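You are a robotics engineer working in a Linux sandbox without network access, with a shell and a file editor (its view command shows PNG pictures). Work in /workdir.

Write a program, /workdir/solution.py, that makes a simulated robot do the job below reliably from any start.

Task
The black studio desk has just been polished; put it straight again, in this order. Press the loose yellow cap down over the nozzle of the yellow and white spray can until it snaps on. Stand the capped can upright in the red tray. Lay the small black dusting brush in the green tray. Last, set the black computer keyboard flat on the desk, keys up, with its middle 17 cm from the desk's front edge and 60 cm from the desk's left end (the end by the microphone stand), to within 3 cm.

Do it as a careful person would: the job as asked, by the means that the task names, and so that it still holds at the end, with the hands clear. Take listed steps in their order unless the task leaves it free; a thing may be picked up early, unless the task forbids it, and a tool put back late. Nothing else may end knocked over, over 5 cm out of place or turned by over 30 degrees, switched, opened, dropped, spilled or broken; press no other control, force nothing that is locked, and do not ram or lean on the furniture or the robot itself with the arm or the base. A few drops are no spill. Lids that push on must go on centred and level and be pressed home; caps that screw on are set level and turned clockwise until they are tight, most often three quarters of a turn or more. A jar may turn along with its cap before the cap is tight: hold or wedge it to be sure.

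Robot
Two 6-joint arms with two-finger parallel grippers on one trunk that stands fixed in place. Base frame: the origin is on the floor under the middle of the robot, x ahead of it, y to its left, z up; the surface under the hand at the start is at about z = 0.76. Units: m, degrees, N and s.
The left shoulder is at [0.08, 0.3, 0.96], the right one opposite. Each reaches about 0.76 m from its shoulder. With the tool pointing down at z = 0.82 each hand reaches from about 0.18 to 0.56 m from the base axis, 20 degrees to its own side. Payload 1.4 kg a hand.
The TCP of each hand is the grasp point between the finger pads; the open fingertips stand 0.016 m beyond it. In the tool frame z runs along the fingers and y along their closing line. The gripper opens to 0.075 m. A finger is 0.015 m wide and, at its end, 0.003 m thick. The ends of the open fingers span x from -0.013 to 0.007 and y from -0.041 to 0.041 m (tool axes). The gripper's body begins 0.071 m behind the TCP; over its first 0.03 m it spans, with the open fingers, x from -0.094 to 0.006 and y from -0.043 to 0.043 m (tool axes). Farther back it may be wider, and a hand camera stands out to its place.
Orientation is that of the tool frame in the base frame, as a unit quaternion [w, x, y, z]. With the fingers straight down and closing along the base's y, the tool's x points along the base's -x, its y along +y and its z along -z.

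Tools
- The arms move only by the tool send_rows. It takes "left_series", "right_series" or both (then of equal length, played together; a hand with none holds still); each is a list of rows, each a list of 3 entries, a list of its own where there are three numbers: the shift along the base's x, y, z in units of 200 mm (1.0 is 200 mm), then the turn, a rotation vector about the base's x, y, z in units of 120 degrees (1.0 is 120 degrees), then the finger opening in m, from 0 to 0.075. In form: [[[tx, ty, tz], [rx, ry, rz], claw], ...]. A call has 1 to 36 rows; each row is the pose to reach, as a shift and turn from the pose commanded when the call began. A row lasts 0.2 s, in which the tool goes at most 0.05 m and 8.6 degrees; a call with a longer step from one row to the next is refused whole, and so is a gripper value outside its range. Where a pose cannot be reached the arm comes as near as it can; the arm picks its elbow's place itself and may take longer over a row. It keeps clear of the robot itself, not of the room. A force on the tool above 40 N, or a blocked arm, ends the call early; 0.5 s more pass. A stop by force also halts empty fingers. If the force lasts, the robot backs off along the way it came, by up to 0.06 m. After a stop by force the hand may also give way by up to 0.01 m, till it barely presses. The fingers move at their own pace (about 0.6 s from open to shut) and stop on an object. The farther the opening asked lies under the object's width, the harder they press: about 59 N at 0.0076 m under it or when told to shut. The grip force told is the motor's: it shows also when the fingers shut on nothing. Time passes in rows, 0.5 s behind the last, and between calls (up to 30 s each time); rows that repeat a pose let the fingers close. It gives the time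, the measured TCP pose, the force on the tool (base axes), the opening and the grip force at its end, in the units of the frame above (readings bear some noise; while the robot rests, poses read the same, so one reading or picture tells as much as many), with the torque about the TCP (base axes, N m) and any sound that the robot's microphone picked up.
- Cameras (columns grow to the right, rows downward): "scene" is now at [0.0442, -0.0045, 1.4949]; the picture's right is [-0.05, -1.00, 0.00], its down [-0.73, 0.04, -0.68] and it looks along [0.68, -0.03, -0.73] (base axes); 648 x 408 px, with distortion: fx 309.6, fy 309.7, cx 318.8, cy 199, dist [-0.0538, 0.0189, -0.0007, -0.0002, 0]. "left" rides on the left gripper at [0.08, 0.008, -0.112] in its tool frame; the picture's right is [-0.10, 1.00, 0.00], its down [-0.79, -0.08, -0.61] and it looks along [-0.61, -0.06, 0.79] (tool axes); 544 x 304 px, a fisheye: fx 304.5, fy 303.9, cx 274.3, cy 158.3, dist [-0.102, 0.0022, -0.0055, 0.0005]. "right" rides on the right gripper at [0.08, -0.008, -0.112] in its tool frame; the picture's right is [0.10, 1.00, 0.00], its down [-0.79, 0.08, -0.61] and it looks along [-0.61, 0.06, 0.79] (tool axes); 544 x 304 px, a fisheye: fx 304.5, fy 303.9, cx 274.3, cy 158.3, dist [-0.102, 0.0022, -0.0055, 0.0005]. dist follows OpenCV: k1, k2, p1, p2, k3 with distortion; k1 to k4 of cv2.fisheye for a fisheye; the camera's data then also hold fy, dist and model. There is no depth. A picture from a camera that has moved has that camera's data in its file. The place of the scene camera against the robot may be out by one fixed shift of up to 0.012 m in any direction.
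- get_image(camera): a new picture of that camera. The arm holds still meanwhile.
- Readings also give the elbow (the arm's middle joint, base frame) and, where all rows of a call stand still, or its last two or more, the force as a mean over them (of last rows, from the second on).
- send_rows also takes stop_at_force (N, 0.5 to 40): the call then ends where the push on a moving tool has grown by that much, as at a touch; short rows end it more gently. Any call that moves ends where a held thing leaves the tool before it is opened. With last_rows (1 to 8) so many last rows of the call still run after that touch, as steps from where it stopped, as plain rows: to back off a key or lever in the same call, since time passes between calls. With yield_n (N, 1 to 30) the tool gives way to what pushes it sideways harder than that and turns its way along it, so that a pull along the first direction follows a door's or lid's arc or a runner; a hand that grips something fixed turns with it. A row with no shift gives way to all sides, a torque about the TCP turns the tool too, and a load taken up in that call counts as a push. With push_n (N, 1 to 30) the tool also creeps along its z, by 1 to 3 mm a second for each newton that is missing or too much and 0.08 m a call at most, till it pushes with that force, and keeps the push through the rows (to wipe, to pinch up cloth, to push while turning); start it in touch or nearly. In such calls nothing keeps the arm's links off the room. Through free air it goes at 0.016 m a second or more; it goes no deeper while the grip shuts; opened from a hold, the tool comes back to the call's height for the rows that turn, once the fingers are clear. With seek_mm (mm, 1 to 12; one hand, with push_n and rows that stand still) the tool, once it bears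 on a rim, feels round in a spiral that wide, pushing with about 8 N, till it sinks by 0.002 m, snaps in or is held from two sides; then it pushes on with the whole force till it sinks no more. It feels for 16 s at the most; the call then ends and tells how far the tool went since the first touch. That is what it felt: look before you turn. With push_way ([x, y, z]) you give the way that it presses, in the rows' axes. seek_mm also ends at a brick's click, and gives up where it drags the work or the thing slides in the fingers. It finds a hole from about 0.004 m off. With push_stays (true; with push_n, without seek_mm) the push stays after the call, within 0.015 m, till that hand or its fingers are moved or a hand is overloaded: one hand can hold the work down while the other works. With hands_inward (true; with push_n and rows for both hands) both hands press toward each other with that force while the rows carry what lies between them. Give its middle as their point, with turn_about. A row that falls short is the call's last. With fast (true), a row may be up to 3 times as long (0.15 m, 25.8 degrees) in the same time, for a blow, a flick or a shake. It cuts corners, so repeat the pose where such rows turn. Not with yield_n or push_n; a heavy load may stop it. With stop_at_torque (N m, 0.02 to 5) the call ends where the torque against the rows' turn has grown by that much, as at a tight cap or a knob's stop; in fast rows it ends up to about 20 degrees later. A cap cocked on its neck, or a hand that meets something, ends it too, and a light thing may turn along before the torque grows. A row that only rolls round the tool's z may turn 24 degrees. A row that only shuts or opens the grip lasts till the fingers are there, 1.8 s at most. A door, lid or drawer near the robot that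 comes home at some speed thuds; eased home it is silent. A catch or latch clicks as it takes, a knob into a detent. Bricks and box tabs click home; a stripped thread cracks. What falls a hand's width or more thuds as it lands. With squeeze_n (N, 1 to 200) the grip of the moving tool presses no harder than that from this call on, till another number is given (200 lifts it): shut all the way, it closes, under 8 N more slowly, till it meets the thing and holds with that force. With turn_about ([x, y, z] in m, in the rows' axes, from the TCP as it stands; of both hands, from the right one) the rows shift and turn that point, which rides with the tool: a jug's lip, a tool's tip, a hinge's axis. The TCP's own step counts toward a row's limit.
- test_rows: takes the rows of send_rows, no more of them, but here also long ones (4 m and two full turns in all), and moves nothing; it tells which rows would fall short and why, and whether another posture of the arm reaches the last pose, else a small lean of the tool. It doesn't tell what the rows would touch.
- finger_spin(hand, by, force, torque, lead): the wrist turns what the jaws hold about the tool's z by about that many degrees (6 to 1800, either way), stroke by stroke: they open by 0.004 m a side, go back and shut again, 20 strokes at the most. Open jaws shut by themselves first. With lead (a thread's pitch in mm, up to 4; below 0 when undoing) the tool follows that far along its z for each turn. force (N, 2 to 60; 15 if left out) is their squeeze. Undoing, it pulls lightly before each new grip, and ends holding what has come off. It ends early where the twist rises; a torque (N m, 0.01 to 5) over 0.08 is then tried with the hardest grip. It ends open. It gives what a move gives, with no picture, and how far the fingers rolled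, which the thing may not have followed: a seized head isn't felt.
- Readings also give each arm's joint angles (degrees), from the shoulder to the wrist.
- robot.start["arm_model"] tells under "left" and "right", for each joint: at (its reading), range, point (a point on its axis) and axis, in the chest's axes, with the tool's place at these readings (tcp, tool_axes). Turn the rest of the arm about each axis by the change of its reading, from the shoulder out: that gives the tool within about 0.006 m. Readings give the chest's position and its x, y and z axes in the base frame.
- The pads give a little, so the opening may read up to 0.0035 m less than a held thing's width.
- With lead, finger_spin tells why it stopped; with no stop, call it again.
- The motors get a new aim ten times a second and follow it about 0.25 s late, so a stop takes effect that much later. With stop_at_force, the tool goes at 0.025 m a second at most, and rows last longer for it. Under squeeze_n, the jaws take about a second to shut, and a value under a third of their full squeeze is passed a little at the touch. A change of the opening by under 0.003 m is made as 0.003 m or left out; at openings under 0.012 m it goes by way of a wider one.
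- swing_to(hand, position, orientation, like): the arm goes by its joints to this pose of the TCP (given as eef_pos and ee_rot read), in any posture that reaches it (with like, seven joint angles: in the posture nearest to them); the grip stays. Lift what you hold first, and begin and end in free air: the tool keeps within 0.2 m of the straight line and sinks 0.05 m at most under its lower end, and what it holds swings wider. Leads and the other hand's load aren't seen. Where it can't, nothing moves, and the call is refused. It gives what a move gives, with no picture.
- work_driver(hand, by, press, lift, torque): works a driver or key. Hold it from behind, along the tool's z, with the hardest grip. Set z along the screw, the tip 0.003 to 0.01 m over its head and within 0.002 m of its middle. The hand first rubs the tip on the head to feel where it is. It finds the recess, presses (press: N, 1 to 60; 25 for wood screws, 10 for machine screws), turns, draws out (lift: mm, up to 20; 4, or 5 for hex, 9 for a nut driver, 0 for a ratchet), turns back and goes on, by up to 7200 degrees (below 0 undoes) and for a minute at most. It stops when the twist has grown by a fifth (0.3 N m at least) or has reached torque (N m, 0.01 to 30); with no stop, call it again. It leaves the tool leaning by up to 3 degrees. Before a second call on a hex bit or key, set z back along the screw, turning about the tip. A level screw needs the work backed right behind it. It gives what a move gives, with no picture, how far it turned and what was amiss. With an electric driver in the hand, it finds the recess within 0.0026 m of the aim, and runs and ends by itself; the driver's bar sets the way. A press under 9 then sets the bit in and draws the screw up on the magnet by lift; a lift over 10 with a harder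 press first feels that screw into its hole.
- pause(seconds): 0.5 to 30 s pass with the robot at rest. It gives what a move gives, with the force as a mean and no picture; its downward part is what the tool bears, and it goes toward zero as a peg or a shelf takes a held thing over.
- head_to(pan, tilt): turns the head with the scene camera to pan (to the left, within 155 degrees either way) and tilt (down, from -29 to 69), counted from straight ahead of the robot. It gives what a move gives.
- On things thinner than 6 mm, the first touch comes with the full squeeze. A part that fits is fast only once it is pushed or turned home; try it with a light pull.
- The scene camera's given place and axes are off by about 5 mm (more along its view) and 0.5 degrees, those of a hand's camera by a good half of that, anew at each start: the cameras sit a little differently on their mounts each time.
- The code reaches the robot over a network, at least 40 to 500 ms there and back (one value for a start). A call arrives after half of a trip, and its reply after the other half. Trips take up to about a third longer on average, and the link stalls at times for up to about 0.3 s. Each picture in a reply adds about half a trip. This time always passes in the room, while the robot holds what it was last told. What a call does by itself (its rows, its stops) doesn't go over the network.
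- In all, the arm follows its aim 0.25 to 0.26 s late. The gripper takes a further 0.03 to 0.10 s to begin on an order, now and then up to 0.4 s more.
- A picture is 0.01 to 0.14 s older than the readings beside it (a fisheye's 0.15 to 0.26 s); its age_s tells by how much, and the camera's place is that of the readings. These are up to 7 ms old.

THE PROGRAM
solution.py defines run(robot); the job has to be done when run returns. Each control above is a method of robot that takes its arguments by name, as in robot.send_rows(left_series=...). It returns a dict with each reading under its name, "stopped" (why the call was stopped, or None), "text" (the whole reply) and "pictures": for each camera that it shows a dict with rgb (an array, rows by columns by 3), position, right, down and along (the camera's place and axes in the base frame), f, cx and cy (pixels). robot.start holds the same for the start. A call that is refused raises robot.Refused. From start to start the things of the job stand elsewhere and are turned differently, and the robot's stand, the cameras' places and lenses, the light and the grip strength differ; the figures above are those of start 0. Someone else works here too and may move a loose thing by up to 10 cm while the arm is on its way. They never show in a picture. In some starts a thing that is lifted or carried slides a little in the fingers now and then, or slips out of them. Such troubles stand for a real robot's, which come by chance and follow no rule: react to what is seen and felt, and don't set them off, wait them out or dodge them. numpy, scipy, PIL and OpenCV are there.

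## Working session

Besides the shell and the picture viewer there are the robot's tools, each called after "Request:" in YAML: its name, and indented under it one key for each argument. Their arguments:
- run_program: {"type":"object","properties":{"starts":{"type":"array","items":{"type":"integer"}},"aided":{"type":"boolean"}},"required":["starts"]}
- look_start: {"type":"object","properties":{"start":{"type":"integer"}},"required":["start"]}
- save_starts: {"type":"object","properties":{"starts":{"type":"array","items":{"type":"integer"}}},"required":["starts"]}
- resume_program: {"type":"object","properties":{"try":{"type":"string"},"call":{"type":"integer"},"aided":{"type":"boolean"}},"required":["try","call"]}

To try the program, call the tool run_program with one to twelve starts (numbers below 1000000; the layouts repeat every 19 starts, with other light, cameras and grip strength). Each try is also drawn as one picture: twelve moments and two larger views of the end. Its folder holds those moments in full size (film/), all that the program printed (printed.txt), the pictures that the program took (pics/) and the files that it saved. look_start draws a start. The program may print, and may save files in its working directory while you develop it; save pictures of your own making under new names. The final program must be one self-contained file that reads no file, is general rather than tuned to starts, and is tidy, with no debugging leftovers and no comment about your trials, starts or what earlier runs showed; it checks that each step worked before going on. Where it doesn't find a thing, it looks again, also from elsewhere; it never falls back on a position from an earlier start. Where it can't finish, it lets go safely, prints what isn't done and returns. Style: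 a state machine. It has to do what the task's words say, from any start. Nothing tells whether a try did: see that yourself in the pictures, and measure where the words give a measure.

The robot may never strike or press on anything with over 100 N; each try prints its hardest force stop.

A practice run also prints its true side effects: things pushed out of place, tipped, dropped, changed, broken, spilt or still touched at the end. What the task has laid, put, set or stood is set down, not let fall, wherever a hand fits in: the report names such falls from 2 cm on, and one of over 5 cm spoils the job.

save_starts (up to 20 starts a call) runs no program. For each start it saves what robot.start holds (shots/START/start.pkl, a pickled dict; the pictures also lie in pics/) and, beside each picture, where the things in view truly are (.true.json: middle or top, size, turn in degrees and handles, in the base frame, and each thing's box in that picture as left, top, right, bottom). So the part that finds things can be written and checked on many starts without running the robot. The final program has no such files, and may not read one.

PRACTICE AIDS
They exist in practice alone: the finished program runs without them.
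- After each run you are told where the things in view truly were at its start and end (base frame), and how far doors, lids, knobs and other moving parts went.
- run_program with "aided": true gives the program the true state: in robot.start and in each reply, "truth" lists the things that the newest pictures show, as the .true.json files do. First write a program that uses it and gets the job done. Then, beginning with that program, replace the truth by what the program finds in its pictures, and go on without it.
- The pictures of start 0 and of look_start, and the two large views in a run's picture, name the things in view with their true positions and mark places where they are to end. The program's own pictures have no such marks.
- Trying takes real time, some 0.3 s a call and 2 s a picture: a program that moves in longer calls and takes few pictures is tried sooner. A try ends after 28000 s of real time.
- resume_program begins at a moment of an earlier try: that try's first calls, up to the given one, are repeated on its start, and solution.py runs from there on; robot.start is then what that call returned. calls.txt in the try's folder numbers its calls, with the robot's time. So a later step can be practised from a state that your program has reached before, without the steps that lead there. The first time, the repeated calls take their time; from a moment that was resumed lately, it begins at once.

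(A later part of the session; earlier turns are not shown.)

View /workdir/pics/m0.png

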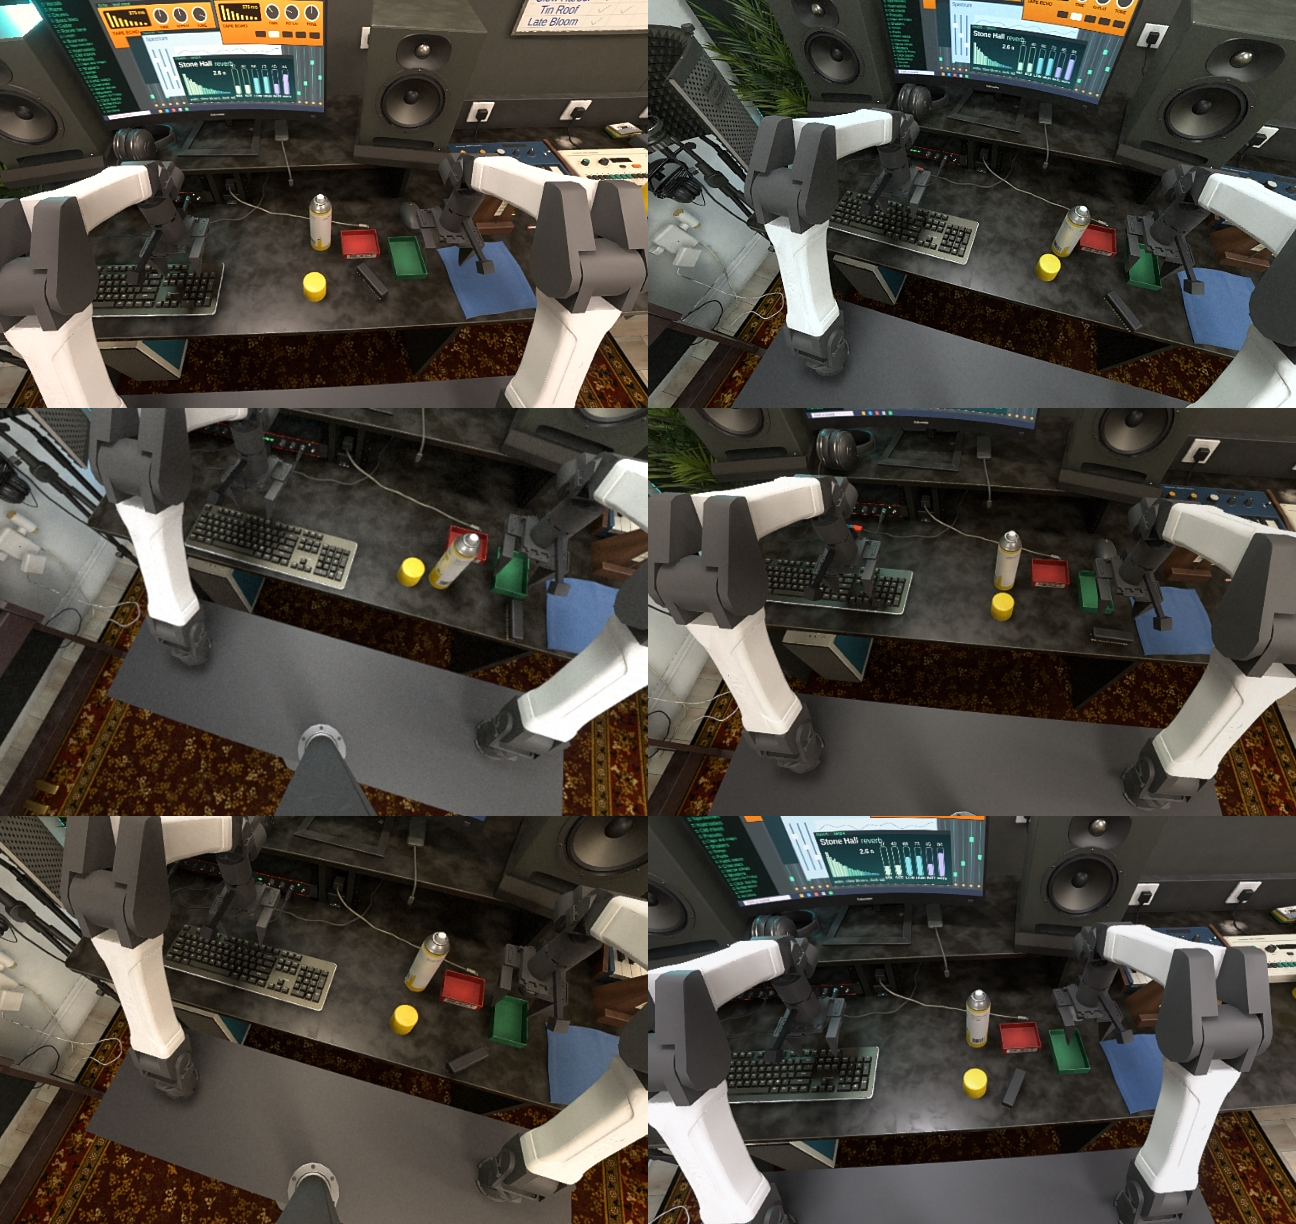

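```bash
cd /workdir; python3 -c "
import json,pickle
for s in range(19):
    print('---',s)
    d=pickle.load(open(f'shots/{s}/start.pkl','rb'))
    print(d['head pan, tilt'],d['pictures']['scene']['position'],d['left_eef_pos'],d['right_eef_pos'],d['chest position'], d['pictures']['scene']['f'])
    seen=set()
    for c in ['scene','left','right']:
      t=json.load(open(f'shots/{s}/pics/000_{c}.true.json'))
      for th in t['things']:
        if 'keypad' in th['name'] or th['name'] in seen: continue
        seen.add(th['name'])
        if 'size' not in th: print('   ',th); continue
        print('  ',th['name'],th.get('centre',th.get('top')),th['size'],th['yaw'],th.get('tilt'))
"
```

```text
--- 0
[-2.9, 46.9] [ 0.0442 -0.0045  1.4949] [0.3982, 0.2972, 0.8853] [0.3975, -0.2994, 0.8843] [0.0, 0.0003, 0.9601] 309.6
   furniture polish can [0.547, -0.022, 0.857] [0.057, 0.057, 0.195] 81.0 0
   reject tray [0.53, -0.13, 0.763] [0.092, 0.072] -90.0 None
   dusting brush [0.413, -0.145, 0.777] [0.1, 0.028, 0.034] -149.0 0
   tested tray [0.48, -0.25, 0.763] [0.112, 0.072] 0.0 None
   computer keyboard [0.418, 0.46, 0.768] [0.442, 0.142, 0.016] -91.0 0
   studio desk [0.71, -0.522, 0.384] [2.855, 0.82, 0.753] -90.0 0
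--- 1
[15.8, 52.2] [0.0353 0.0229 1.487 ] [0.3979, 0.301, 0.886] [0.3981, -0.2998, 0.8848] [0.0, -0.0, 0.9599] 283.2
   furniture polish can [0.481, -0.136, 0.857] [0.057, 0.057, 0.195] 95.0 0
   reject tray [0.53, -0.23, 0.763] [0.092, 0.072] -90.0 None
   dusting brush [0.336, -0.289, 0.777] [0.1, 0.028, 0.034] -139.0 0
   tested tray [0.48, -0.35, 0.763] [0.112, 0.072] 0.0 None
   computer keyboard [0.429, 0.331, 0.768] [0.442, 0.142, 0.016] -91.0 0
   studio desk [0.71, -0.622, 0.384] [2.855, 0.82, 0.753] -90.0 0
    {'name': 'right shift key', 'centre': [0.4, 0.287, 0.784], 'handles': [[0.4, 0.287, 0.789]], 'moves': 'slides', 'axis': [0.0, 0.0, -1.0], 'now': -0.0, 'shut_open': [0.0, 0.004], 'box': [253, 230, 271, 239]}
    {'name': 'menu key', 'centre': [0.381, 0.297, 0.784], 'handles': [[0.381, 0.297, 0.789]], 'moves': 'slides', 'axis': [0.0, 0.0, -1.0], 'now': -0.0, 'shut_open': [0.0, 0.004], 'box': [252, 235, 261, 242]}
    {'name': 'slash key', 'centre': [0.4, 0.322, 0.784], 'handles': [[0.4, 0.322, 0.789]], 'moves': 'slides', 'axis': [0.0, 0.0, -1.0], 'now': -0.0, 'shut_open': [0.0, 0.004], 'box': [247, 228, 255, 235]}
    {'name': 'quote key', 'centre': [0.419, 0.312, 0.784], 'handles': [[0.419, 0.312, 0.789]], 'moves': 'slides', 'axis': [0.0, 0.0, -1.0], 'now': -0.0, 'shut_open': [0.0, 0.004], 'box': [253, 223, 260, 230]}
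    {'name': 'function key', 'centre': [0.381, 0.32, 0.784], 'handles': [[0.381, 0.32, 0.789]], 'moves': 'slides', 'axis': [0.0, 0.0, -1.0], 'now': -0.0, 'shut_open': [0.0, 0.004], 'box': [244, 233, 253, 241]}
    {'name': 'enter key', 'centre': [0.418, 0.282, 0.784], 'handles': [[0.418, 0.282, 0.789]], 'moves': 'slides', 'axis': [0.0, 0.0, -1.0], 'now': -0.0, 'shut_open': [0.0, 0.004], 'box': [258, 225, 274, 234]}
    {'name': 'right control key', 'centre': [0.381, 0.273, 0.784], 'handles': [[0.381, 0.273, 0.789]], 'moves': 'slides', 'axis': [0.0, 0.0, -1.0], 'now': -0.0, 'shut_open': [0.0, 0.004], 'box': [259, 237, 269, 245]}
    {'name': 'semicolon key', 'centre': [0.419, 0.331, 0.784], 'handles': [[0.419, 0.331, 0.789]], 'moves': 'slides', 'axis': [0.0, 0.0, -1.0], 'now': -0.0, 'shut_open': [0.0, 0.004], 'box': [247, 222, 254, 228]}
    {'name': 'close bracket key', 'centre': [0.437, 0.298, 0.784], 'handles': [[0.437, 0.298, 0.789]], 'moves': 'slides', 'axis': [0.0, 0.0, -1.0], 'now': -0.0, 'shut_open': [0.0, 0.004], 'box': [260, 219, 267, 225]}
    {'name': 'period key', 'centre': [0.4, 0.341, 0.784], 'handles': [[0.4, 0.341, 0.789]], 'moves': 'slides', 'axis': [0.0, 0.0, -1.0], 'now': -0.0, 'shut_open': [0.0, 0.004], 'box': [242, 226, 249, 233]}
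--- 2
[16.7, 68.8] [0.013  0.0176 1.4657] [0.3987, 0.2977, 0.8854] [0.3979, -0.303, 0.8846] [0.0001, 0.0, 0.9598] 304.6
   furniture polish can [0.415, -0.179, 0.857] [0.057, 0.057, 0.195] 170.0 0
   reject tray [0.53, -0.23, 0.763] [0.092, 0.072] -90.0 None
   dusting brush [0.349, -0.367, 0.777] [0.1, 0.028, 0.034] -175.0 0
   tested tray [0.48, -0.35, 0.763] [0.112, 0.072] 0.0 None
   computer keyboard [0.384, 0.269, 0.768] [0.442, 0.142, 0.016] -91.0 0
   studio desk [0.71, -0.622, 0.384] [2.855, 0.82, 0.753] -90.0 0
    {'name': 'o key', 'centre': [0.393, 0.292, 0.784], 'handles': [[0.393, 0.292, 0.789]], 'moves': 'slides', 'axis': [0.0, 0.0, -1.0], 'now': -0.0, 'shut_open': [0.0, 0.004], 'box': [259, 125, 266, 132]}
    {'name': 'nine key', 'centre': [0.412, 0.301, 0.784], 'handles': [[0.412, 0.301, 0.789]], 'moves': 'slides', 'axis': [0.0, 0.0, -1.0], 'now': -0.0, 'shut_open': [0.0, 0.004], 'box': [258, 118, 265, 125]}
    {'name': 'i key', 'centre': [0.393, 0.311, 0.784], 'handles': [[0.393, 0.311, 0.789]], 'moves': 'slides', 'axis': [0.0, 0.0, -1.0], 'now': -0.0, 'shut_open': [0.0, 0.004], 'box': [252, 123, 260, 130]}
    {'name': 'zero key', 'centre': [0.411, 0.283, 0.784], 'handles': [[0.411, 0.283, 0.789]], 'moves': 'slides', 'axis': [0.0, 0.0, -1.0], 'now': -0.0, 'shut_open': [0.0, 0.004], 'box': [264, 120, 272, 127]}
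    {'name': 'p key', 'centre': [0.393, 0.274, 0.784], 'handles': [[0.393, 0.274, 0.789]], 'moves': 'slides', 'axis': [0.0, 0.0, -1.0], 'now': -0.0, 'shut_open': [0.0, 0.004], 'box': [265, 127, 273, 134]}
    {'name': 'k key', 'centre': [0.374, 0.307, 0.784], 'handles': [[0.374, 0.307, 0.789]], 'moves': 'slides', 'axis': [0.0, 0.0, -1.0], 'now': -0.0, 'shut_open': [0.0, 0.004], 'box': [251, 129, 259, 137]}
    {'name': 'eight key', 'centre': [0.412, 0.32, 0.784], 'handles': [[0.412, 0.32, 0.789]], 'moves': 'slides', 'axis': [0.0, 0.0, -1.0], 'now': -0.0, 'shut_open': [0.0, 0.004], 'box': [251, 117, 259, 123]}
    {'name': 'l key', 'centre': [0.374, 0.288, 0.784], 'handles': [[0.374, 0.288, 0.789]], 'moves': 'slides', 'axis': [0.0, 0.0, -1.0], 'now': -0.0, 'shut_open': [0.0, 0.004], 'box': [258, 131, 265, 139]}
    {'name': 'u key', 'centre': [0.393, 0.33, 0.784], 'handles': [[0.393, 0.33, 0.789]], 'moves': 'slides', 'axis': [0.0, 0.0, -1.0], 'now': -0.0, 'shut_open': [0.0, 0.004], 'box': [245, 121, 253, 129]}
    {'name': 'minus key', 'centre': [0.411, 0.264, 0.784], 'handles': [[0.411, 0.264, 0.789]], 'moves': 'slides', 'axis': [0.0, 0.0, -1.0], 'now': -0.0, 'shut_open': [0.0, 0.004], 'box': [271, 122, 279, 129]}
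--- 3
[5.5, 58.9] [0.0296 0.0073 1.4775] [0.3968, 0.3004, 0.885] [0.397, -0.2985, 0.8846] [0.0001, -0.0001, 0.9601] 310.9
   furniture polish can [0.544, -0.053, 0.857] [0.057, 0.057, 0.195] 57.0 0
   reject tray [0.58, -0.18, 0.763] [0.092, 0.072] -90.0 None
   dusting brush [0.394, -0.326, 0.777] [0.1, 0.028, 0.034] -93.0 0
   tested tray [0.53, -0.3, 0.763] [0.112, 0.072] 0.0 None
   computer keyboard [0.483, 0.425, 0.768] [0.442, 0.142, 0.016] -91.0 0
   studio desk [0.76, -0.572, 0.384] [2.855, 0.82, 0.753] -90.0 0
    {'name': 'right key', 'centre': [0.434, 0.304, 0.784], 'handles': [[0.434, 0.304, 0.789]], 'moves': 'slides', 'axis': [0.0, 0.0, -1.0], 'now': -0.0, 'shut_open': [0.0, 0.004], 'box': [215, 190, 223, 196]}
    {'name': 'down key', 'centre': [0.434, 0.323, 0.784], 'handles': [[0.434, 0.323, 0.789]], 'moves': 'slides', 'axis': [0.0, 0.0, -1.0], 'now': -0.0, 'shut_open': [0.0, 0.004], 'box': [208, 189, 216, 196]}
    {'name': 'left key', 'centre': [0.434, 0.342, 0.784], 'handles': [[0.434, 0.342, 0.789]], 'moves': 'slides', 'axis': [0.0, 0.0, -1.0], 'now': -0.0, 'shut_open': [0.0, 0.004], 'box': [201, 189, 209, 196]}
    {'name': 'up key', 'centre': [0.453, 0.323, 0.784], 'handles': [[0.453, 0.323, 0.789]], 'moves': 'slides', 'axis': [0.0, 0.0, -1.0], 'now': -0.0, 'shut_open': [0.0, 0.004], 'box': [210, 183, 218, 190]}
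    {'name': 'right control key', 'centre': [0.435, 0.367, 0.784], 'handles': [[0.435, 0.367, 0.789]], 'moves': 'slides', 'axis': [0.0, 0.0, -1.0], 'now': -0.0, 'shut_open': [0.0, 0.004], 'box': [191, 187, 201, 195]}
--- 4
[16.7, 66.7] [0.016  0.0185 1.4679] [0.3968, 0.301, 0.8851] [0.3966, -0.3009, 0.8846] [0.0, -0.0001, 0.96] 315.8
   furniture polish can [0.474, -0.115, 0.857] [0.057, 0.057, 0.195] 51.0 0
   reject tray [0.48, -0.23, 0.763] [0.092, 0.072] -90.0 None
   dusting brush [0.295, -0.258, 0.777] [0.1, 0.028, 0.034] 131.0 0
   tested tray [0.43, -0.35, 0.763] [0.112, 0.072] 0.0 None
   computer keyboard [0.393, 0.314, 0.768] [0.442, 0.142, 0.016] -91.0 0
   studio desk [0.66, -0.622, 0.384] [2.855, 0.82, 0.753] -90.0 0
    {'name': 'open bracket key', 'centre': [0.401, 0.3, 0.784], 'handles': [[0.401, 0.3, 0.789]], 'moves': 'slides', 'axis': [0.0, 0.0, -1.0], 'now': -0.0, 'shut_open': [0.0, 0.004], 'box': [249, 141, 258, 149]}
    {'name': 'quote key', 'centre': [0.383, 0.295, 0.784], 'handles': [[0.383, 0.295, 0.789]], 'moves': 'slides', 'axis': [0.0, 0.0, -1.0], 'now': -0.0, 'shut_open': [0.0, 0.004], 'box': [248, 147, 257, 155]}
    {'name': 'p key', 'centre': [0.402, 0.319, 0.784], 'handles': [[0.402, 0.319, 0.789]], 'moves': 'slides', 'axis': [0.0, 0.0, -1.0], 'now': -0.0, 'shut_open': [0.0, 0.004], 'box': [242, 139, 251, 147]}
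    {'name': 'semicolon key', 'centre': [0.383, 0.314, 0.784], 'handles': [[0.383, 0.314, 0.789]], 'moves': 'slides', 'axis': [0.0, 0.0, -1.0], 'now': -0.0, 'shut_open': [0.0, 0.004], 'box': [242, 145, 250, 153]}
    {'name': 'close bracket key', 'centre': [0.401, 0.281, 0.784], 'handles': [[0.401, 0.281, 0.789]], 'moves': 'slides', 'axis': [0.0, 0.0, -1.0], 'now': -0.0, 'shut_open': [0.0, 0.004], 'box': [256, 143, 264, 151]}
    {'name': 'minus key', 'centre': [0.42, 0.309, 0.784], 'handles': [[0.42, 0.309, 0.789]], 'moves': 'slides', 'axis': [0.0, 0.0, -1.0], 'now': -0.0, 'shut_open': [0.0, 0.004], 'box': [249, 134, 257, 142]}
    {'name': 'equals key', 'centre': [0.42, 0.29, 0.784], 'handles': [[0.42, 0.29, 0.789]], 'moves': 'slides', 'axis': [0.0, 0.0, -1.0], 'now': -0.0, 'shut_open': [0.0, 0.004], 'box': [256, 136, 264, 144]}
    {'name': 'slash key', 'centre': [0.364, 0.305, 0.784], 'handles': [[0.364, 0.305, 0.789]], 'moves': 'slides', 'axis': [0.0, 0.0, -1.0], 'now': -0.0, 'shut_open': [0.0, 0.004], 'box': [242, 152, 251, 160]}
    {'name': 'l key', 'centre': [0.383, 0.333, 0.784], 'handles': [[0.383, 0.333, 0.789]], 'moves': 'slides', 'axis': [0.0, 0.0, -1.0], 'now': -0.0, 'shut_open': [0.0, 0.004], 'box': [235, 144, 243, 151]}
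    {'name': 'zero key', 'centre': [0.42, 0.328, 0.784], 'handles': [[0.42, 0.328, 0.789]], 'moves': 'slides', 'axis': [0.0, 0.0, -1.0], 'now': -0.0, 'shut_open': [0.0, 0.004], 'box': [242, 133, 251, 140]}
--- 5
[-3.4, 52.9] [ 0.0374 -0.0049  1.4858] [0.3993, 0.2999, 0.8846] [0.3988, -0.3031, 0.8847] [0.0002, 0.0001, 0.96] 312.1
   furniture polish can [0.489, -0.066, 0.857] [0.057, 0.057, 0.195] 153.0 0
   reject tray [0.48, -0.18, 0.763] [0.092, 0.072] -90.0 None
   dusting brush [0.334, -0.142, 0.777] [0.1, 0.028, 0.034] -29.0 0
   tested tray [0.43, -0.3, 0.763] [0.112, 0.072] 0.0 None
   computer keyboard [0.406, 0.415, 0.768] [0.442, 0.142, 0.016] -91.0 0
   studio desk [0.66, -0.572, 0.384] [2.855, 0.82, 0.753] -90.0 0
    {'name': 'page down key', 'centre': [0.413, 0.293, 0.784], 'handles': [[0.413, 0.293, 0.789]], 'moves': 'slides', 'axis': [0.0, 0.0, -1.0], 'now': -0.0, 'shut_open': [0.0, 0.004], 'box': [184, 248, 191, 256]}
    {'name': 'end key', 'centre': [0.413, 0.312, 0.784], 'handles': [[0.413, 0.312, 0.789]], 'moves': 'slides', 'axis': [0.0, 0.0, -1.0], 'now': -0.0, 'shut_open': [0.0, 0.004], 'box': [176, 249, 185, 255]}
    {'name': 'up key', 'centre': [0.376, 0.313, 0.784], 'handles': [[0.376, 0.313, 0.789]], 'moves': 'slides', 'axis': [0.0, 0.0, -1.0], 'now': -0.0, 'shut_open': [0.0, 0.004], 'box': [172, 262, 182, 270]}
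    {'name': 'page up key', 'centre': [0.432, 0.293, 0.784], 'handles': [[0.432, 0.293, 0.789]], 'moves': 'slides', 'axis': [0.0, 0.0, -1.0], 'now': -0.0, 'shut_open': [0.0, 0.004], 'box': [185, 241, 193, 248]}
    {'name': 'delete key', 'centre': [0.413, 0.331, 0.784], 'handles': [[0.413, 0.331, 0.789]], 'moves': 'slides', 'axis': [0.0, 0.0, -1.0], 'now': -0.0, 'shut_open': [0.0, 0.004], 'box': [169, 249, 176, 255]}
    {'name': 'home key', 'centre': [0.432, 0.312, 0.784], 'handles': [[0.432, 0.312, 0.789]], 'moves': 'slides', 'axis': [0.0, 0.0, -1.0], 'now': -0.0, 'shut_open': [0.0, 0.004], 'box': [178, 242, 185, 249]}
    {'name': 'right key', 'centre': [0.357, 0.294, 0.784], 'handles': [[0.357, 0.294, 0.789]], 'moves': 'slides', 'axis': [0.0, 0.0, -1.0], 'now': -0.0, 'shut_open': [0.0, 0.004], 'box': [179, 269, 187, 276]}
--- 6
[11.7, 61.1] [0.0254 0.0147 1.4747] [0.3953, 0.2975, 0.887] [0.3976, -0.3028, 0.8844] [0.0, -0.0001, 0.96] 267.6
   furniture polish can [0.503, -0.048, 0.857] [0.057, 0.057, 0.195] -139.0 0
   reject tray [0.48, -0.18, 0.763] [0.092, 0.072] -90.0 None
   dusting brush [0.316, -0.153, 0.777] [0.1, 0.028, 0.034] 160.0 0
   tested tray [0.43, -0.3, 0.763] [0.112, 0.072] 0.0 None
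   computer keyboard [0.319, 0.378, 0.768] [0.442, 0.142, 0.016] -91.0 0
   studio desk [0.66, -0.572, 0.384] [2.855, 0.82, 0.753] -90.0 0
    {'name': 'print key', 'centre': [0.37, 0.293, 0.784], 'handles': [[0.37, 0.293, 0.789]], 'moves': 'slides', 'axis': [0.0, 0.0, -1.0], 'now': -0.0, 'shut_open': [0.0, 0.004], 'box': [249, 193, 257, 199]}
    {'name': 'f twelve key', 'centre': [0.37, 0.317, 0.784], 'handles': [[0.37, 0.317, 0.789]], 'moves': 'slides', 'axis': [0.0, 0.0, -1.0], 'now': -0.0, 'shut_open': [0.0, 0.004], 'box': [242, 191, 249, 197]}
    {'name': 'scroll key', 'centre': [0.37, 0.274, 0.784], 'handles': [[0.37, 0.274, 0.789]], 'moves': 'slides', 'axis': [0.0, 0.0, -1.0], 'now': -0.0, 'shut_open': [0.0, 0.004], 'box': [255, 194, 262, 200]}
    {'name': 'f eleven key', 'centre': [0.37, 0.335, 0.784], 'handles': [[0.37, 0.335, 0.789]], 'moves': 'slides', 'axis': [0.0, 0.0, -1.0], 'now': -0.0, 'shut_open': [0.0, 0.004], 'box': [236, 190, 243, 196]}
    {'name': 'pause key', 'centre': [0.369, 0.256, 0.784], 'handles': [[0.369, 0.256, 0.789]], 'moves': 'slides', 'axis': [0.0, 0.0, -1.0], 'now': -0.0, 'shut_open': [0.0, 0.004], 'box': [261, 195, 269, 202]}
    {'name': 'insert key', 'centre': [0.345, 0.293, 0.784], 'handles': [[0.345, 0.293, 0.789]], 'moves': 'slides', 'axis': [0.0, 0.0, -1.0], 'now': -0.0, 'shut_open': [0.0, 0.004], 'box': [247, 200, 253, 207]}
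    {'name': 'home key', 'centre': [0.345, 0.275, 0.784], 'handles': [[0.345, 0.275, 0.789]], 'moves': 'slides', 'axis': [0.0, 0.0, -1.0], 'now': -0.0, 'shut_open': [0.0, 0.004], 'box': [252, 201, 259, 207]}
    {'name': 'backspace key', 'centre': [0.346, 0.326, 0.784], 'handles': [[0.346, 0.326, 0.789]], 'moves': 'slides', 'axis': [0.0, 0.0, -1.0], 'now': -0.0, 'shut_open': [0.0, 0.004], 'box': [233, 197, 246, 205]}
    {'name': 'f ten key', 'centre': [0.371, 0.354, 0.784], 'handles': [[0.371, 0.354, 0.789]], 'moves': 'slides', 'axis': [0.0, 0.0, -1.0], 'now': -0.0, 'shut_open': [0.0, 0.004], 'box': [230, 189, 237, 195]}
    {'name': 'page up key', 'centre': [0.345, 0.256, 0.784], 'handles': [[0.345, 0.256, 0.789]], 'moves': 'slides', 'axis': [0.0, 0.0, -1.0], 'now': -0.0, 'shut_open': [0.0, 0.004], 'box': [258, 202, 265, 208]}
--- 7
[6.5, 50.5] [0.0399 0.0098 1.4895] [0.3933, 0.3009, 0.888] [0.3964, -0.3009, 0.8874] [0.0001, -0.0, 0.9601] 272.9
   furniture polish can [0.551, -0.072, 0.857] [0.057, 0.057, 0.195] 21.0 0
   reject tray [0.58, -0.23, 0.763] [0.092, 0.072] -90.0 None
   dusting brush [0.423, -0.168, 0.777] [0.1, 0.028, 0.034] -172.0 0
   tested tray [0.53, -0.35, 0.763] [0.112, 0.072] 0.0 None
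   computer keyboard [0.534, 0.359, 0.768] [0.442, 0.142, 0.016] -91.0 0
< truncated lines 116-213 >
...9]], 'moves': 'slides', 'axis': [0.0, 0.0, -1.0], 'now': -0.0, 'shut_open': [0.0, 0.004], 'box': [289, 182, 297, 190]}
    {'name': 'end key', 'centre': [0.376, 0.27, 0.784], 'handles': [[0.376, 0.27, 0.789]], 'moves': 'slides', 'axis': [0.0, 0.0, -1.0], 'now': -0.0, 'shut_open': [0.0, 0.004], 'box': [286, 188, 294, 195]}
    {'name': 'scroll key', 'centre': [0.42, 0.269, 0.784], 'handles': [[0.42, 0.269, 0.789]], 'moves': 'slides', 'axis': [0.0, 0.0, -1.0], 'now': -0.0, 'shut_open': [0.0, 0.004], 'box': [293, 175, 301, 183]}
    {'name': 'f eleven key', 'centre': [0.42, 0.33, 0.784], 'handles': [[0.42, 0.33, 0.789]], 'moves': 'slides', 'axis': [0.0, 0.0, -1.0], 'now': -0.0, 'shut_open': [0.0, 0.004], 'box': [275, 168, 282, 175]}
--- 13
[0.4, 52.4] [3.8200e-02 6.0000e-04 1.4865e+00] [0.3977, 0.3011, 0.885] [0.3995, -0.2974, 0.8848] [-0.0001, 0.0001, 0.9599] 353.6
   furniture polish can [0.514, -0.046, 0.857] [0.057, 0.057, 0.195] 69.0 0
   reject tray [0.53, -0.23, 0.763] [0.092, 0.072] -90.0 None
   dusting brush [0.334, -0.192, 0.777] [0.1, 0.028, 0.034] 89.0 0
   tested tray [0.48, -0.35, 0.763] [0.112, 0.072] 0.0 None
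   computer keyboard [0.379, 0.208, 0.768] [0.442, 0.142, 0.016] -91.0 0
   studio desk [0.71, -0.622, 0.384] [2.855, 0.82, 0.753] -90.0 0
    {'name': 't key', 'centre': [0.389, 0.306, 0.784], 'handles': [[0.389, 0.306, 0.789]], 'moves': 'slides', 'axis': [0.0, 0.0, -1.0], 'now': -0.0, 'shut_open': [0.0, 0.004], 'box': [183, 255, 192, 262]}
    {'name': 'six key', 'centre': [0.408, 0.296, 0.784], 'handles': [[0.408, 0.296, 0.789]], 'moves': 'slides', 'axis': [0.0, 0.0, -1.0], 'now': -0.0, 'shut_open': [0.0, 0.004], 'box': [189, 247, 198, 255]}
    {'name': 'y key', 'centre': [0.389, 0.287, 0.784], 'handles': [[0.389, 0.287, 0.789]], 'moves': 'slides', 'axis': [0.0, 0.0, -1.0], 'now': -0.0, 'shut_open': [0.0, 0.004], 'box': [191, 255, 200, 262]}
    {'name': 'five key', 'centre': [0.408, 0.315, 0.784], 'handles': [[0.408, 0.315, 0.789]], 'moves': 'slides', 'axis': [0.0, 0.0, -1.0], 'now': -0.0, 'shut_open': [0.0, 0.004], 'box': [181, 247, 189, 255]}
    {'name': 'r key', 'centre': [0.389, 0.325, 0.784], 'handles': [[0.389, 0.325, 0.789]], 'moves': 'slides', 'axis': [0.0, 0.0, -1.0], 'now': -0.0, 'shut_open': [0.0, 0.004], 'box': [174, 255, 184, 262]}
    {'name': 'seven key', 'centre': [0.407, 0.278, 0.784], 'handles': [[0.407, 0.278, 0.789]], 'moves': 'slides', 'axis': [0.0, 0.0, -1.0], 'now': -0.0, 'shut_open': [0.0, 0.004], 'box': [197, 247, 205, 255]}
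    {'name': 'g key', 'centre': [0.37, 0.302, 0.784], 'handles': [[0.37, 0.302, 0.789]], 'moves': 'slides', 'axis': [0.0, 0.0, -1.0], 'now': -0.0, 'shut_open': [0.0, 0.004], 'box': [183, 262, 192, 270]}
    {'name': 'f key', 'centre': [0.37, 0.32, 0.784], 'handles': [[0.37, 0.32, 0.789]], 'moves': 'slides', 'axis': [0.0, 0.0, -1.0], 'now': -0.0, 'shut_open': [0.0, 0.004], 'box': [174, 262, 184, 270]}
    {'name': 'h key', 'centre': [0.37, 0.283, 0.784], 'handles': [[0.37, 0.283, 0.789]], 'moves': 'slides', 'axis': [0.0, 0.0, -1.0], 'now': -0.0, 'shut_open': [0.0, 0.004], 'box': [191, 262, 200, 270]}
    {'name': 'four key', 'centre': [0.408, 0.334, 0.784], 'handles': [[0.408, 0.334, 0.789]], 'moves': 'slides', 'axis': [0.0, 0.0, -1.0], 'now': -0.0, 'shut_open': [0.0, 0.004], 'box': [173, 247, 182, 255]}
--- 14
[10.7, 58.6] [0.029  0.0141 1.478 ] [0.3968, 0.2993, 0.885] [0.3978, -0.3003, 0.8848] [0.0, 0.0002, 0.9597] 335.3
   furniture polish can [0.493, -0.048, 0.857] [0.057, 0.057, 0.195] 85.0 0
   reject tray [0.53, -0.18, 0.763] [0.092, 0.072] -90.0 None
   dusting brush [0.339, -0.297, 0.777] [0.1, 0.028, 0.034] 37.0 0
   tested tray [0.48, -0.3, 0.763] [0.112, 0.072] 0.0 None
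   computer keyboard [0.368, 0.332, 0.768] [0.442, 0.142, 0.016] -91.0 0
   studio desk [0.71, -0.572, 0.384] [2.855, 0.82, 0.753] -90.0 0
    {'name': 'equals key', 'centre': [0.395, 0.308, 0.784], 'handles': [[0.395, 0.308, 0.789]], 'moves': 'slides', 'axis': [0.0, 0.0, -1.0], 'now': -0.0, 'shut_open': [0.0, 0.004], 'box': [223, 199, 232, 207]}
    {'name': 'backspace key', 'centre': [0.395, 0.28, 0.784], 'handles': [[0.395, 0.28, 0.789]], 'moves': 'slides', 'axis': [0.0, 0.0, -1.0], 'now': -0.0, 'shut_open': [0.0, 0.004], 'box': [230, 200, 247, 209]}
    {'name': 'close bracket key', 'centre': [0.376, 0.299, 0.784], 'handles': [[0.376, 0.299, 0.789]], 'moves': 'slides', 'axis': [0.0, 0.0, -1.0], 'now': -0.0, 'shut_open': [0.0, 0.004], 'box': [225, 206, 233, 214]}
    {'name': 'f ten key', 'centre': [0.42, 0.308, 0.784], 'handles': [[0.42, 0.308, 0.789]], 'moves': 'slides', 'axis': [0.0, 0.0, -1.0], 'now': -0.0, 'shut_open': [0.0, 0.004], 'box': [227, 190, 236, 198]}
    {'name': 'f eleven key', 'centre': [0.419, 0.289, 0.784], 'handles': [[0.419, 0.289, 0.789]], 'moves': 'slides', 'axis': [0.0, 0.0, -1.0], 'now': -0.0, 'shut_open': [0.0, 0.004], 'box': [234, 191, 242, 199]}
    {'name': 'minus key', 'centre': [0.395, 0.327, 0.784], 'handles': [[0.395, 0.327, 0.789]], 'moves': 'slides', 'axis': [0.0, 0.0, -1.0], 'now': -0.0, 'shut_open': [0.0, 0.004], 'box': [216, 197, 225, 205]}
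    {'name': 'open bracket key', 'centre': [0.376, 0.318, 0.784], 'handles': [[0.376, 0.318, 0.789]], 'moves': 'slides', 'axis': [0.0, 0.0, -1.0], 'now': -0.0, 'shut_open': [0.0, 0.004], 'box': [217, 205, 225, 213]}
    {'name': 'backslash key', 'centre': [0.376, 0.276, 0.784], 'handles': [[0.376, 0.276, 0.789]], 'moves': 'slides', 'axis': [0.0, 0.0, -1.0], 'now': -0.0, 'shut_open': [0.0, 0.004], 'box': [232, 207, 245, 216]}
    {'name': 'f nine key', 'centre': [0.42, 0.327, 0.784], 'handles': [[0.42, 0.327, 0.789]], 'moves': 'slides', 'axis': [0.0, 0.0, -1.0], 'now': -0.0, 'shut_open': [0.0, 0.004], 'box': [219, 189, 228, 196]}
    {'name': 'f twelve key', 'centre': [0.419, 0.271, 0.784], 'handles': [[0.419, 0.271, 0.789]], 'moves': 'slides', 'axis': [0.0, 0.0, -1.0], 'now': -0.0, 'shut_open': [0.0, 0.004], 'box': [241, 193, 250, 201]}
--- 15
[3.3, 58.9] [0.0297 0.0043 1.4775] [0.3978, 0.2977, 0.8849] [0.3979, -0.303, 0.8846] [-0.0003, 0.0001, 0.96] 268.7
   furniture polish can [0.494, -0.065, 0.857] [0.057, 0.057, 0.195] 35.0 0
   reject tray [0.48, -0.18, 0.763] [0.092, 0.072] -90.0 None
   dusting brush [0.297, -0.229, 0.777] [0.1, 0.028, 0.034] 37.0 0
   tested tray [0.43, -0.3, 0.763] [0.112, 0.072] 0.0 None
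   computer keyboard [0.365, 0.353, 0.768] [0.442, 0.142, 0.016] -91.0 0
   studio desk [0.66, -0.572, 0.384] [2.855, 0.82, 0.753] -90.0 0
    {'name': 'backspace key', 'centre': [0.392, 0.301, 0.784], 'handles': [[0.392, 0.301, 0.789]], 'moves': 'slides', 'axis': [0.0, 0.0, -1.0], 'now': -0.0, 'shut_open': [0.0, 0.004], 'box': [223, 205, 236, 211]}
    {'name': 'f twelve key', 'centre': [0.416, 0.292, 0.784], 'handles': [[0.416, 0.292, 0.789]], 'moves': 'slides', 'axis': [0.0, 0.0, -1.0], 'now': -0.0, 'shut_open': [0.0, 0.004], 'box': [231, 198, 238, 204]}
    {'name': 'f eleven key', 'centre': [0.416, 0.31, 0.784], 'handles': [[0.416, 0.31, 0.789]], 'moves': 'slides', 'axis': [0.0, 0.0, -1.0], 'now': -0.0, 'shut_open': [0.0, 0.004], 'box': [225, 197, 231, 203]}
    {'name': 'backslash key', 'centre': [0.373, 0.297, 0.784], 'handles': [[0.373, 0.297, 0.789]], 'moves': 'slides', 'axis': [0.0, 0.0, -1.0], 'now': -0.0, 'shut_open': [0.0, 0.004], 'box': [225, 210, 235, 217]}
    {'name': 'insert key', 'centre': [0.391, 0.268, 0.784], 'handles': [[0.391, 0.268, 0.789]], 'moves': 'slides', 'axis': [0.0, 0.0, -1.0], 'now': -0.0, 'shut_open': [0.0, 0.004], 'box': [237, 206, 244, 212]}
    {'name': 'equals key', 'centre': [0.392, 0.329, 0.784], 'handles': [[0.392, 0.329, 0.789]], 'moves': 'slides', 'axis': [0.0, 0.0, -1.0], 'now': -0.0, 'shut_open': [0.0, 0.004], 'box': [217, 204, 224, 210]}
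    {'name': 'close bracket key', 'centre': [0.373, 0.32, 0.784], 'handles': [[0.373, 0.32, 0.789]], 'moves': 'slides', 'axis': [0.0, 0.0, -1.0], 'now': -0.0, 'shut_open': [0.0, 0.004], 'box': [218, 210, 226, 216]}
    {'name': 'print key', 'centre': [0.416, 0.268, 0.784], 'handles': [[0.416, 0.268, 0.789]], 'moves': 'slides', 'axis': [0.0, 0.0, -1.0], 'now': -0.0, 'shut_open': [0.0, 0.004], 'box': [239, 198, 246, 204]}
    {'name': 'f ten key', 'centre': [0.417, 0.329, 0.784], 'handles': [[0.417, 0.329, 0.789]], 'moves': 'slides', 'axis': [0.0, 0.0, -1.0], 'now': -0.0, 'shut_open': [0.0, 0.004], 'box': [219, 197, 226, 203]}
    {'name': 'delete key', 'centre': [0.372, 0.269, 0.784], 'handles': [[0.372, 0.269, 0.789]], 'moves': 'slides', 'axis': [0.0, 0.0, -1.0], 'now': -0.0, 'shut_open': [0.0, 0.004], 'box': [236, 211, 242, 217]}
--- 16
[11.1, 54.4] [0.0342 0.0157 1.4837] [0.3986, 0.2993, 0.8853] [0.3974, -0.3021, 0.8841] [-0.0002, -0.0, 0.9599] 291.5
   furniture polish can [0.456, 0.004, 0.857] [0.057, 0.057, 0.195] 148.0 0
   reject tray [0.48, -0.13, 0.763] [0.092, 0.072] -90.0 None
   dusting brush [0.368, -0.14, 0.777] [0.1, 0.028, 0.034] -173.0 0
   tested tray [0.43, -0.25, 0.763] [0.112, 0.072] 0.0 None
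   computer keyboard [0.352, 0.474, 0.768] [0.442, 0.142, 0.016] -91.0 0
   studio desk [0.66, -0.522, 0.384] [2.855, 0.82, 0.753] -90.0 0
    {'name': 'num key', 'centre': [0.377, 0.329, 0.784], 'handles': [[0.377, 0.329, 0.789]], 'moves': 'slides', 'axis': [0.0, 0.0, -1.0], 'now': -0.0, 'shut_open': [0.0, 0.004], 'box': [229, 224, 236, 231]}
    {'name': 'pause key', 'centre': [0.402, 0.352, 0.784], 'handles': [[0.402, 0.352, 0.789]], 'moves': 'slides', 'axis': [0.0, 0.0, -1.0], 'now': -0.0, 'shut_open': [0.0, 0.004], 'box': [225, 215, 232, 222]}
    {'name': 'page up key', 'centre': [0.378, 0.352, 0.784], 'handles': [[0.378, 0.352, 0.789]], 'moves': 'slides', 'axis': [0.0, 0.0, -1.0], 'now': -0.0, 'shut_open': [0.0, 0.004], 'box': [221, 223, 229, 230]}
--- 17
[0.7, 55.3] [3.4600e-02 9.0000e-04 1.4825e+00] [0.396, 0.2998, 0.8872] [0.3936, -0.3027, 0.8841] [0.0001, 0.0, 0.96] 322.7
   furniture polish can [0.529, 0.002, 0.857] [0.057, 0.057, 0.195] -163.0 0
   reject tray [0.58, -0.18, 0.763] [0.092, 0.072] -90.0 None
   dusting brush [0.487, -0.17, 0.777] [0.1, 0.028, 0.034] -86.0 0
   tested tray [0.53, -0.3, 0.763] [0.112, 0.072] 0.0 None
   computer keyboard [0.471, 0.355, 0.768] [0.442, 0.142, 0.016] -91.0 0
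   studio desk [0.76, -0.572, 0.384] [2.855, 0.82, 0.753] -90.0 0
    {'name': 'right control key', 'centre': [0.423, 0.297, 0.784], 'handles': [[0.423, 0.297, 0.789]], 'moves': 'slides', 'axis': [0.0, 0.0, -1.0], 'now': -0.0, 'shut_open': [0.0, 0.004], 'box': [194, 223, 204, 229]}
    {'name': 'menu key', 'centre': [0.423, 0.321, 0.784], 'handles': [[0.423, 0.321, 0.789]], 'moves': 'slides', 'axis': [0.0, 0.0, -1.0], 'now': -0.0, 'shut_open': [0.0, 0.004], 'box': [185, 223, 195, 229]}
    {'name': 'left key', 'centre': [0.422, 0.272, 0.784], 'handles': [[0.422, 0.272, 0.789]], 'moves': 'slides', 'axis': [0.0, 0.0, -1.0], 'now': -0.0, 'shut_open': [0.0, 0.004], 'box': [205, 223, 213, 230]}
    {'name': 'right shift key', 'centre': [0.442, 0.311, 0.784], 'handles': [[0.442, 0.311, 0.789]], 'moves': 'slides', 'axis': [0.0, 0.0, -1.0], 'now': -0.0, 'shut_open': [0.0, 0.004], 'box': [185, 216, 205, 224]}
    {'name': 'down key', 'centre': [0.422, 0.253, 0.784], 'handles': [[0.422, 0.253, 0.789]], 'moves': 'slides', 'axis': [0.0, 0.0, -1.0], 'now': -0.0, 'shut_open': [0.0, 0.004], 'box': [213, 224, 220, 230]}
    {'name': 'function key', 'centre': [0.423, 0.344, 0.784], 'handles': [[0.423, 0.344, 0.789]], 'moves': 'slides', 'axis': [0.0, 0.0, -1.0], 'now': -0.0, 'shut_open': [0.0, 0.004], 'box': [176, 222, 186, 229]}
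    {'name': 'up key', 'centre': [0.441, 0.253, 0.784], 'handles': [[0.441, 0.253, 0.789]], 'moves': 'slides', 'axis': [0.0, 0.0, -1.0], 'now': -0.0, 'shut_open': [0.0, 0.004], 'box': [215, 217, 222, 224]}
    {'name': 'enter key', 'centre': [0.46, 0.306, 0.784], 'handles': [[0.46, 0.306, 0.789]], 'moves': 'slides', 'axis': [0.0, 0.0, -1.0], 'now': -0.0, 'shut_open': [0.0, 0.004], 'box': [190, 210, 207, 217]}
    {'name': 'slash key', 'centre': [0.442, 0.346, 0.784], 'handles': [[0.442, 0.346, 0.789]], 'moves': 'slides', 'axis': [0.0, 0.0, -1.0], 'now': -0.0, 'shut_open': [0.0, 0.004], 'box': [178, 216, 186, 223]}
    {'name': 'right key', 'centre': [0.422, 0.234, 0.784], 'handles': [[0.422, 0.234, 0.789]], 'moves': 'slides', 'axis': [0.0, 0.0, -1.0], 'now': -0.0, 'shut_open': [0.0, 0.004], 'box': [220, 224, 228, 230]}
--- 18
[8.4, 59.7] [0.0281 0.011  1.4765] [0.3964, 0.3009, 0.8853] [0.3975, -0.2983, 0.8849] [-0.0001, 0.0001, 0.96] 285.5
   furniture polish can [0.553, -0.06, 0.857] [0.057, 0.057, 0.195] 116.0 0
   reject tray [0.53, -0.23, 0.763] [0.092, 0.072] -90.0 None
   dusting brush [0.398, -0.26, 0.777] [0.1, 0.028, 0.034] 159.0 0
   tested tray [0.48, -0.35, 0.763] [0.112, 0.072] 0.0 None
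   computer keyboard [0.366, 0.203, 0.768] [0.442, 0.142, 0.016] -91.0 0
   studio desk [0.71, -0.622, 0.384] [2.855, 0.82, 0.753] -90.0 0
    {'name': 'five key', 'centre': [0.395, 0.31, 0.784], 'handles': [[0.395, 0.31, 0.789]], 'moves': 'slides', 'axis': [0.0, 0.0, -1.0], 'now': -0.0, 'shut_open': [0.0, 0.004], 'box': [232, 196, 239, 203]}
    {'name': 'six key', 'centre': [0.395, 0.291, 0.784], 'handles': [[0.395, 0.291, 0.789]], 'moves': 'slides', 'axis': [0.0, 0.0, -1.0], 'now': -0.0, 'shut_open': [0.0, 0.004], 'box': [238, 197, 246, 203]}
    {'name': 't key', 'centre': [0.376, 0.301, 0.784], 'handles': [[0.376, 0.301, 0.789]], 'moves': 'slides', 'axis': [0.0, 0.0, -1.0], 'now': -0.0, 'shut_open': [0.0, 0.004], 'box': [233, 202, 241, 209]}
    {'name': 'f four key', 'centre': [0.419, 0.31, 0.784], 'handles': [[0.419, 0.31, 0.789]], 'moves': 'slides', 'axis': [0.0, 0.0, -1.0], 'now': -0.0, 'shut_open': [0.0, 0.004], 'box': [235, 189, 242, 196]}
    {'name': 'r key', 'centre': [0.376, 0.32, 0.784], 'handles': [[0.376, 0.32, 0.789]], 'moves': 'slides', 'axis': [0.0, 0.0, -1.0], 'now': -0.0, 'shut_open': [0.0, 0.004], 'box': [227, 202, 234, 208]}
    {'name': 'four key', 'centre': [0.395, 0.329, 0.784], 'handles': [[0.395, 0.329, 0.789]], 'moves': 'slides', 'axis': [0.0, 0.0, -1.0], 'now': -0.0, 'shut_open': [0.0, 0.004], 'box': [226, 196, 233, 202]}
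    {'name': 'y key', 'centre': [0.376, 0.282, 0.784], 'handles': [[0.376, 0.282, 0.789]], 'moves': 'slides', 'axis': [0.0, 0.0, -1.0], 'now': -0.0, 'shut_open': [0.0, 0.004], 'box': [240, 203, 247, 210]}
    {'name': 'seven key', 'centre': [0.394, 0.273, 0.784], 'handles': [[0.394, 0.273, 0.789]], 'moves': 'slides', 'axis': [0.0, 0.0, -1.0], 'now': -0.0, 'shut_open': [0.0, 0.004], 'box': [245, 198, 252, 204]}
    {'name': 'f five key', 'centre': [0.419, 0.282, 0.784], 'handles': [[0.419, 0.282, 0.789]], 'moves': 'slides', 'axis': [0.0, 0.0, -1.0], 'now': -0.0, 'shut_open': [0.0, 0.004], 'box': [244, 190, 252, 196]}
    {'name': 'f three key', 'centre': [0.42, 0.328, 0.784], 'handles': [[0.42, 0.328, 0.789]], 'moves': 'slides', 'axis': [0.0, 0.0, -1.0], 'now': -0.0, 'shut_open': [0.0, 0.004], 'box': [229, 188, 236, 195]}
```

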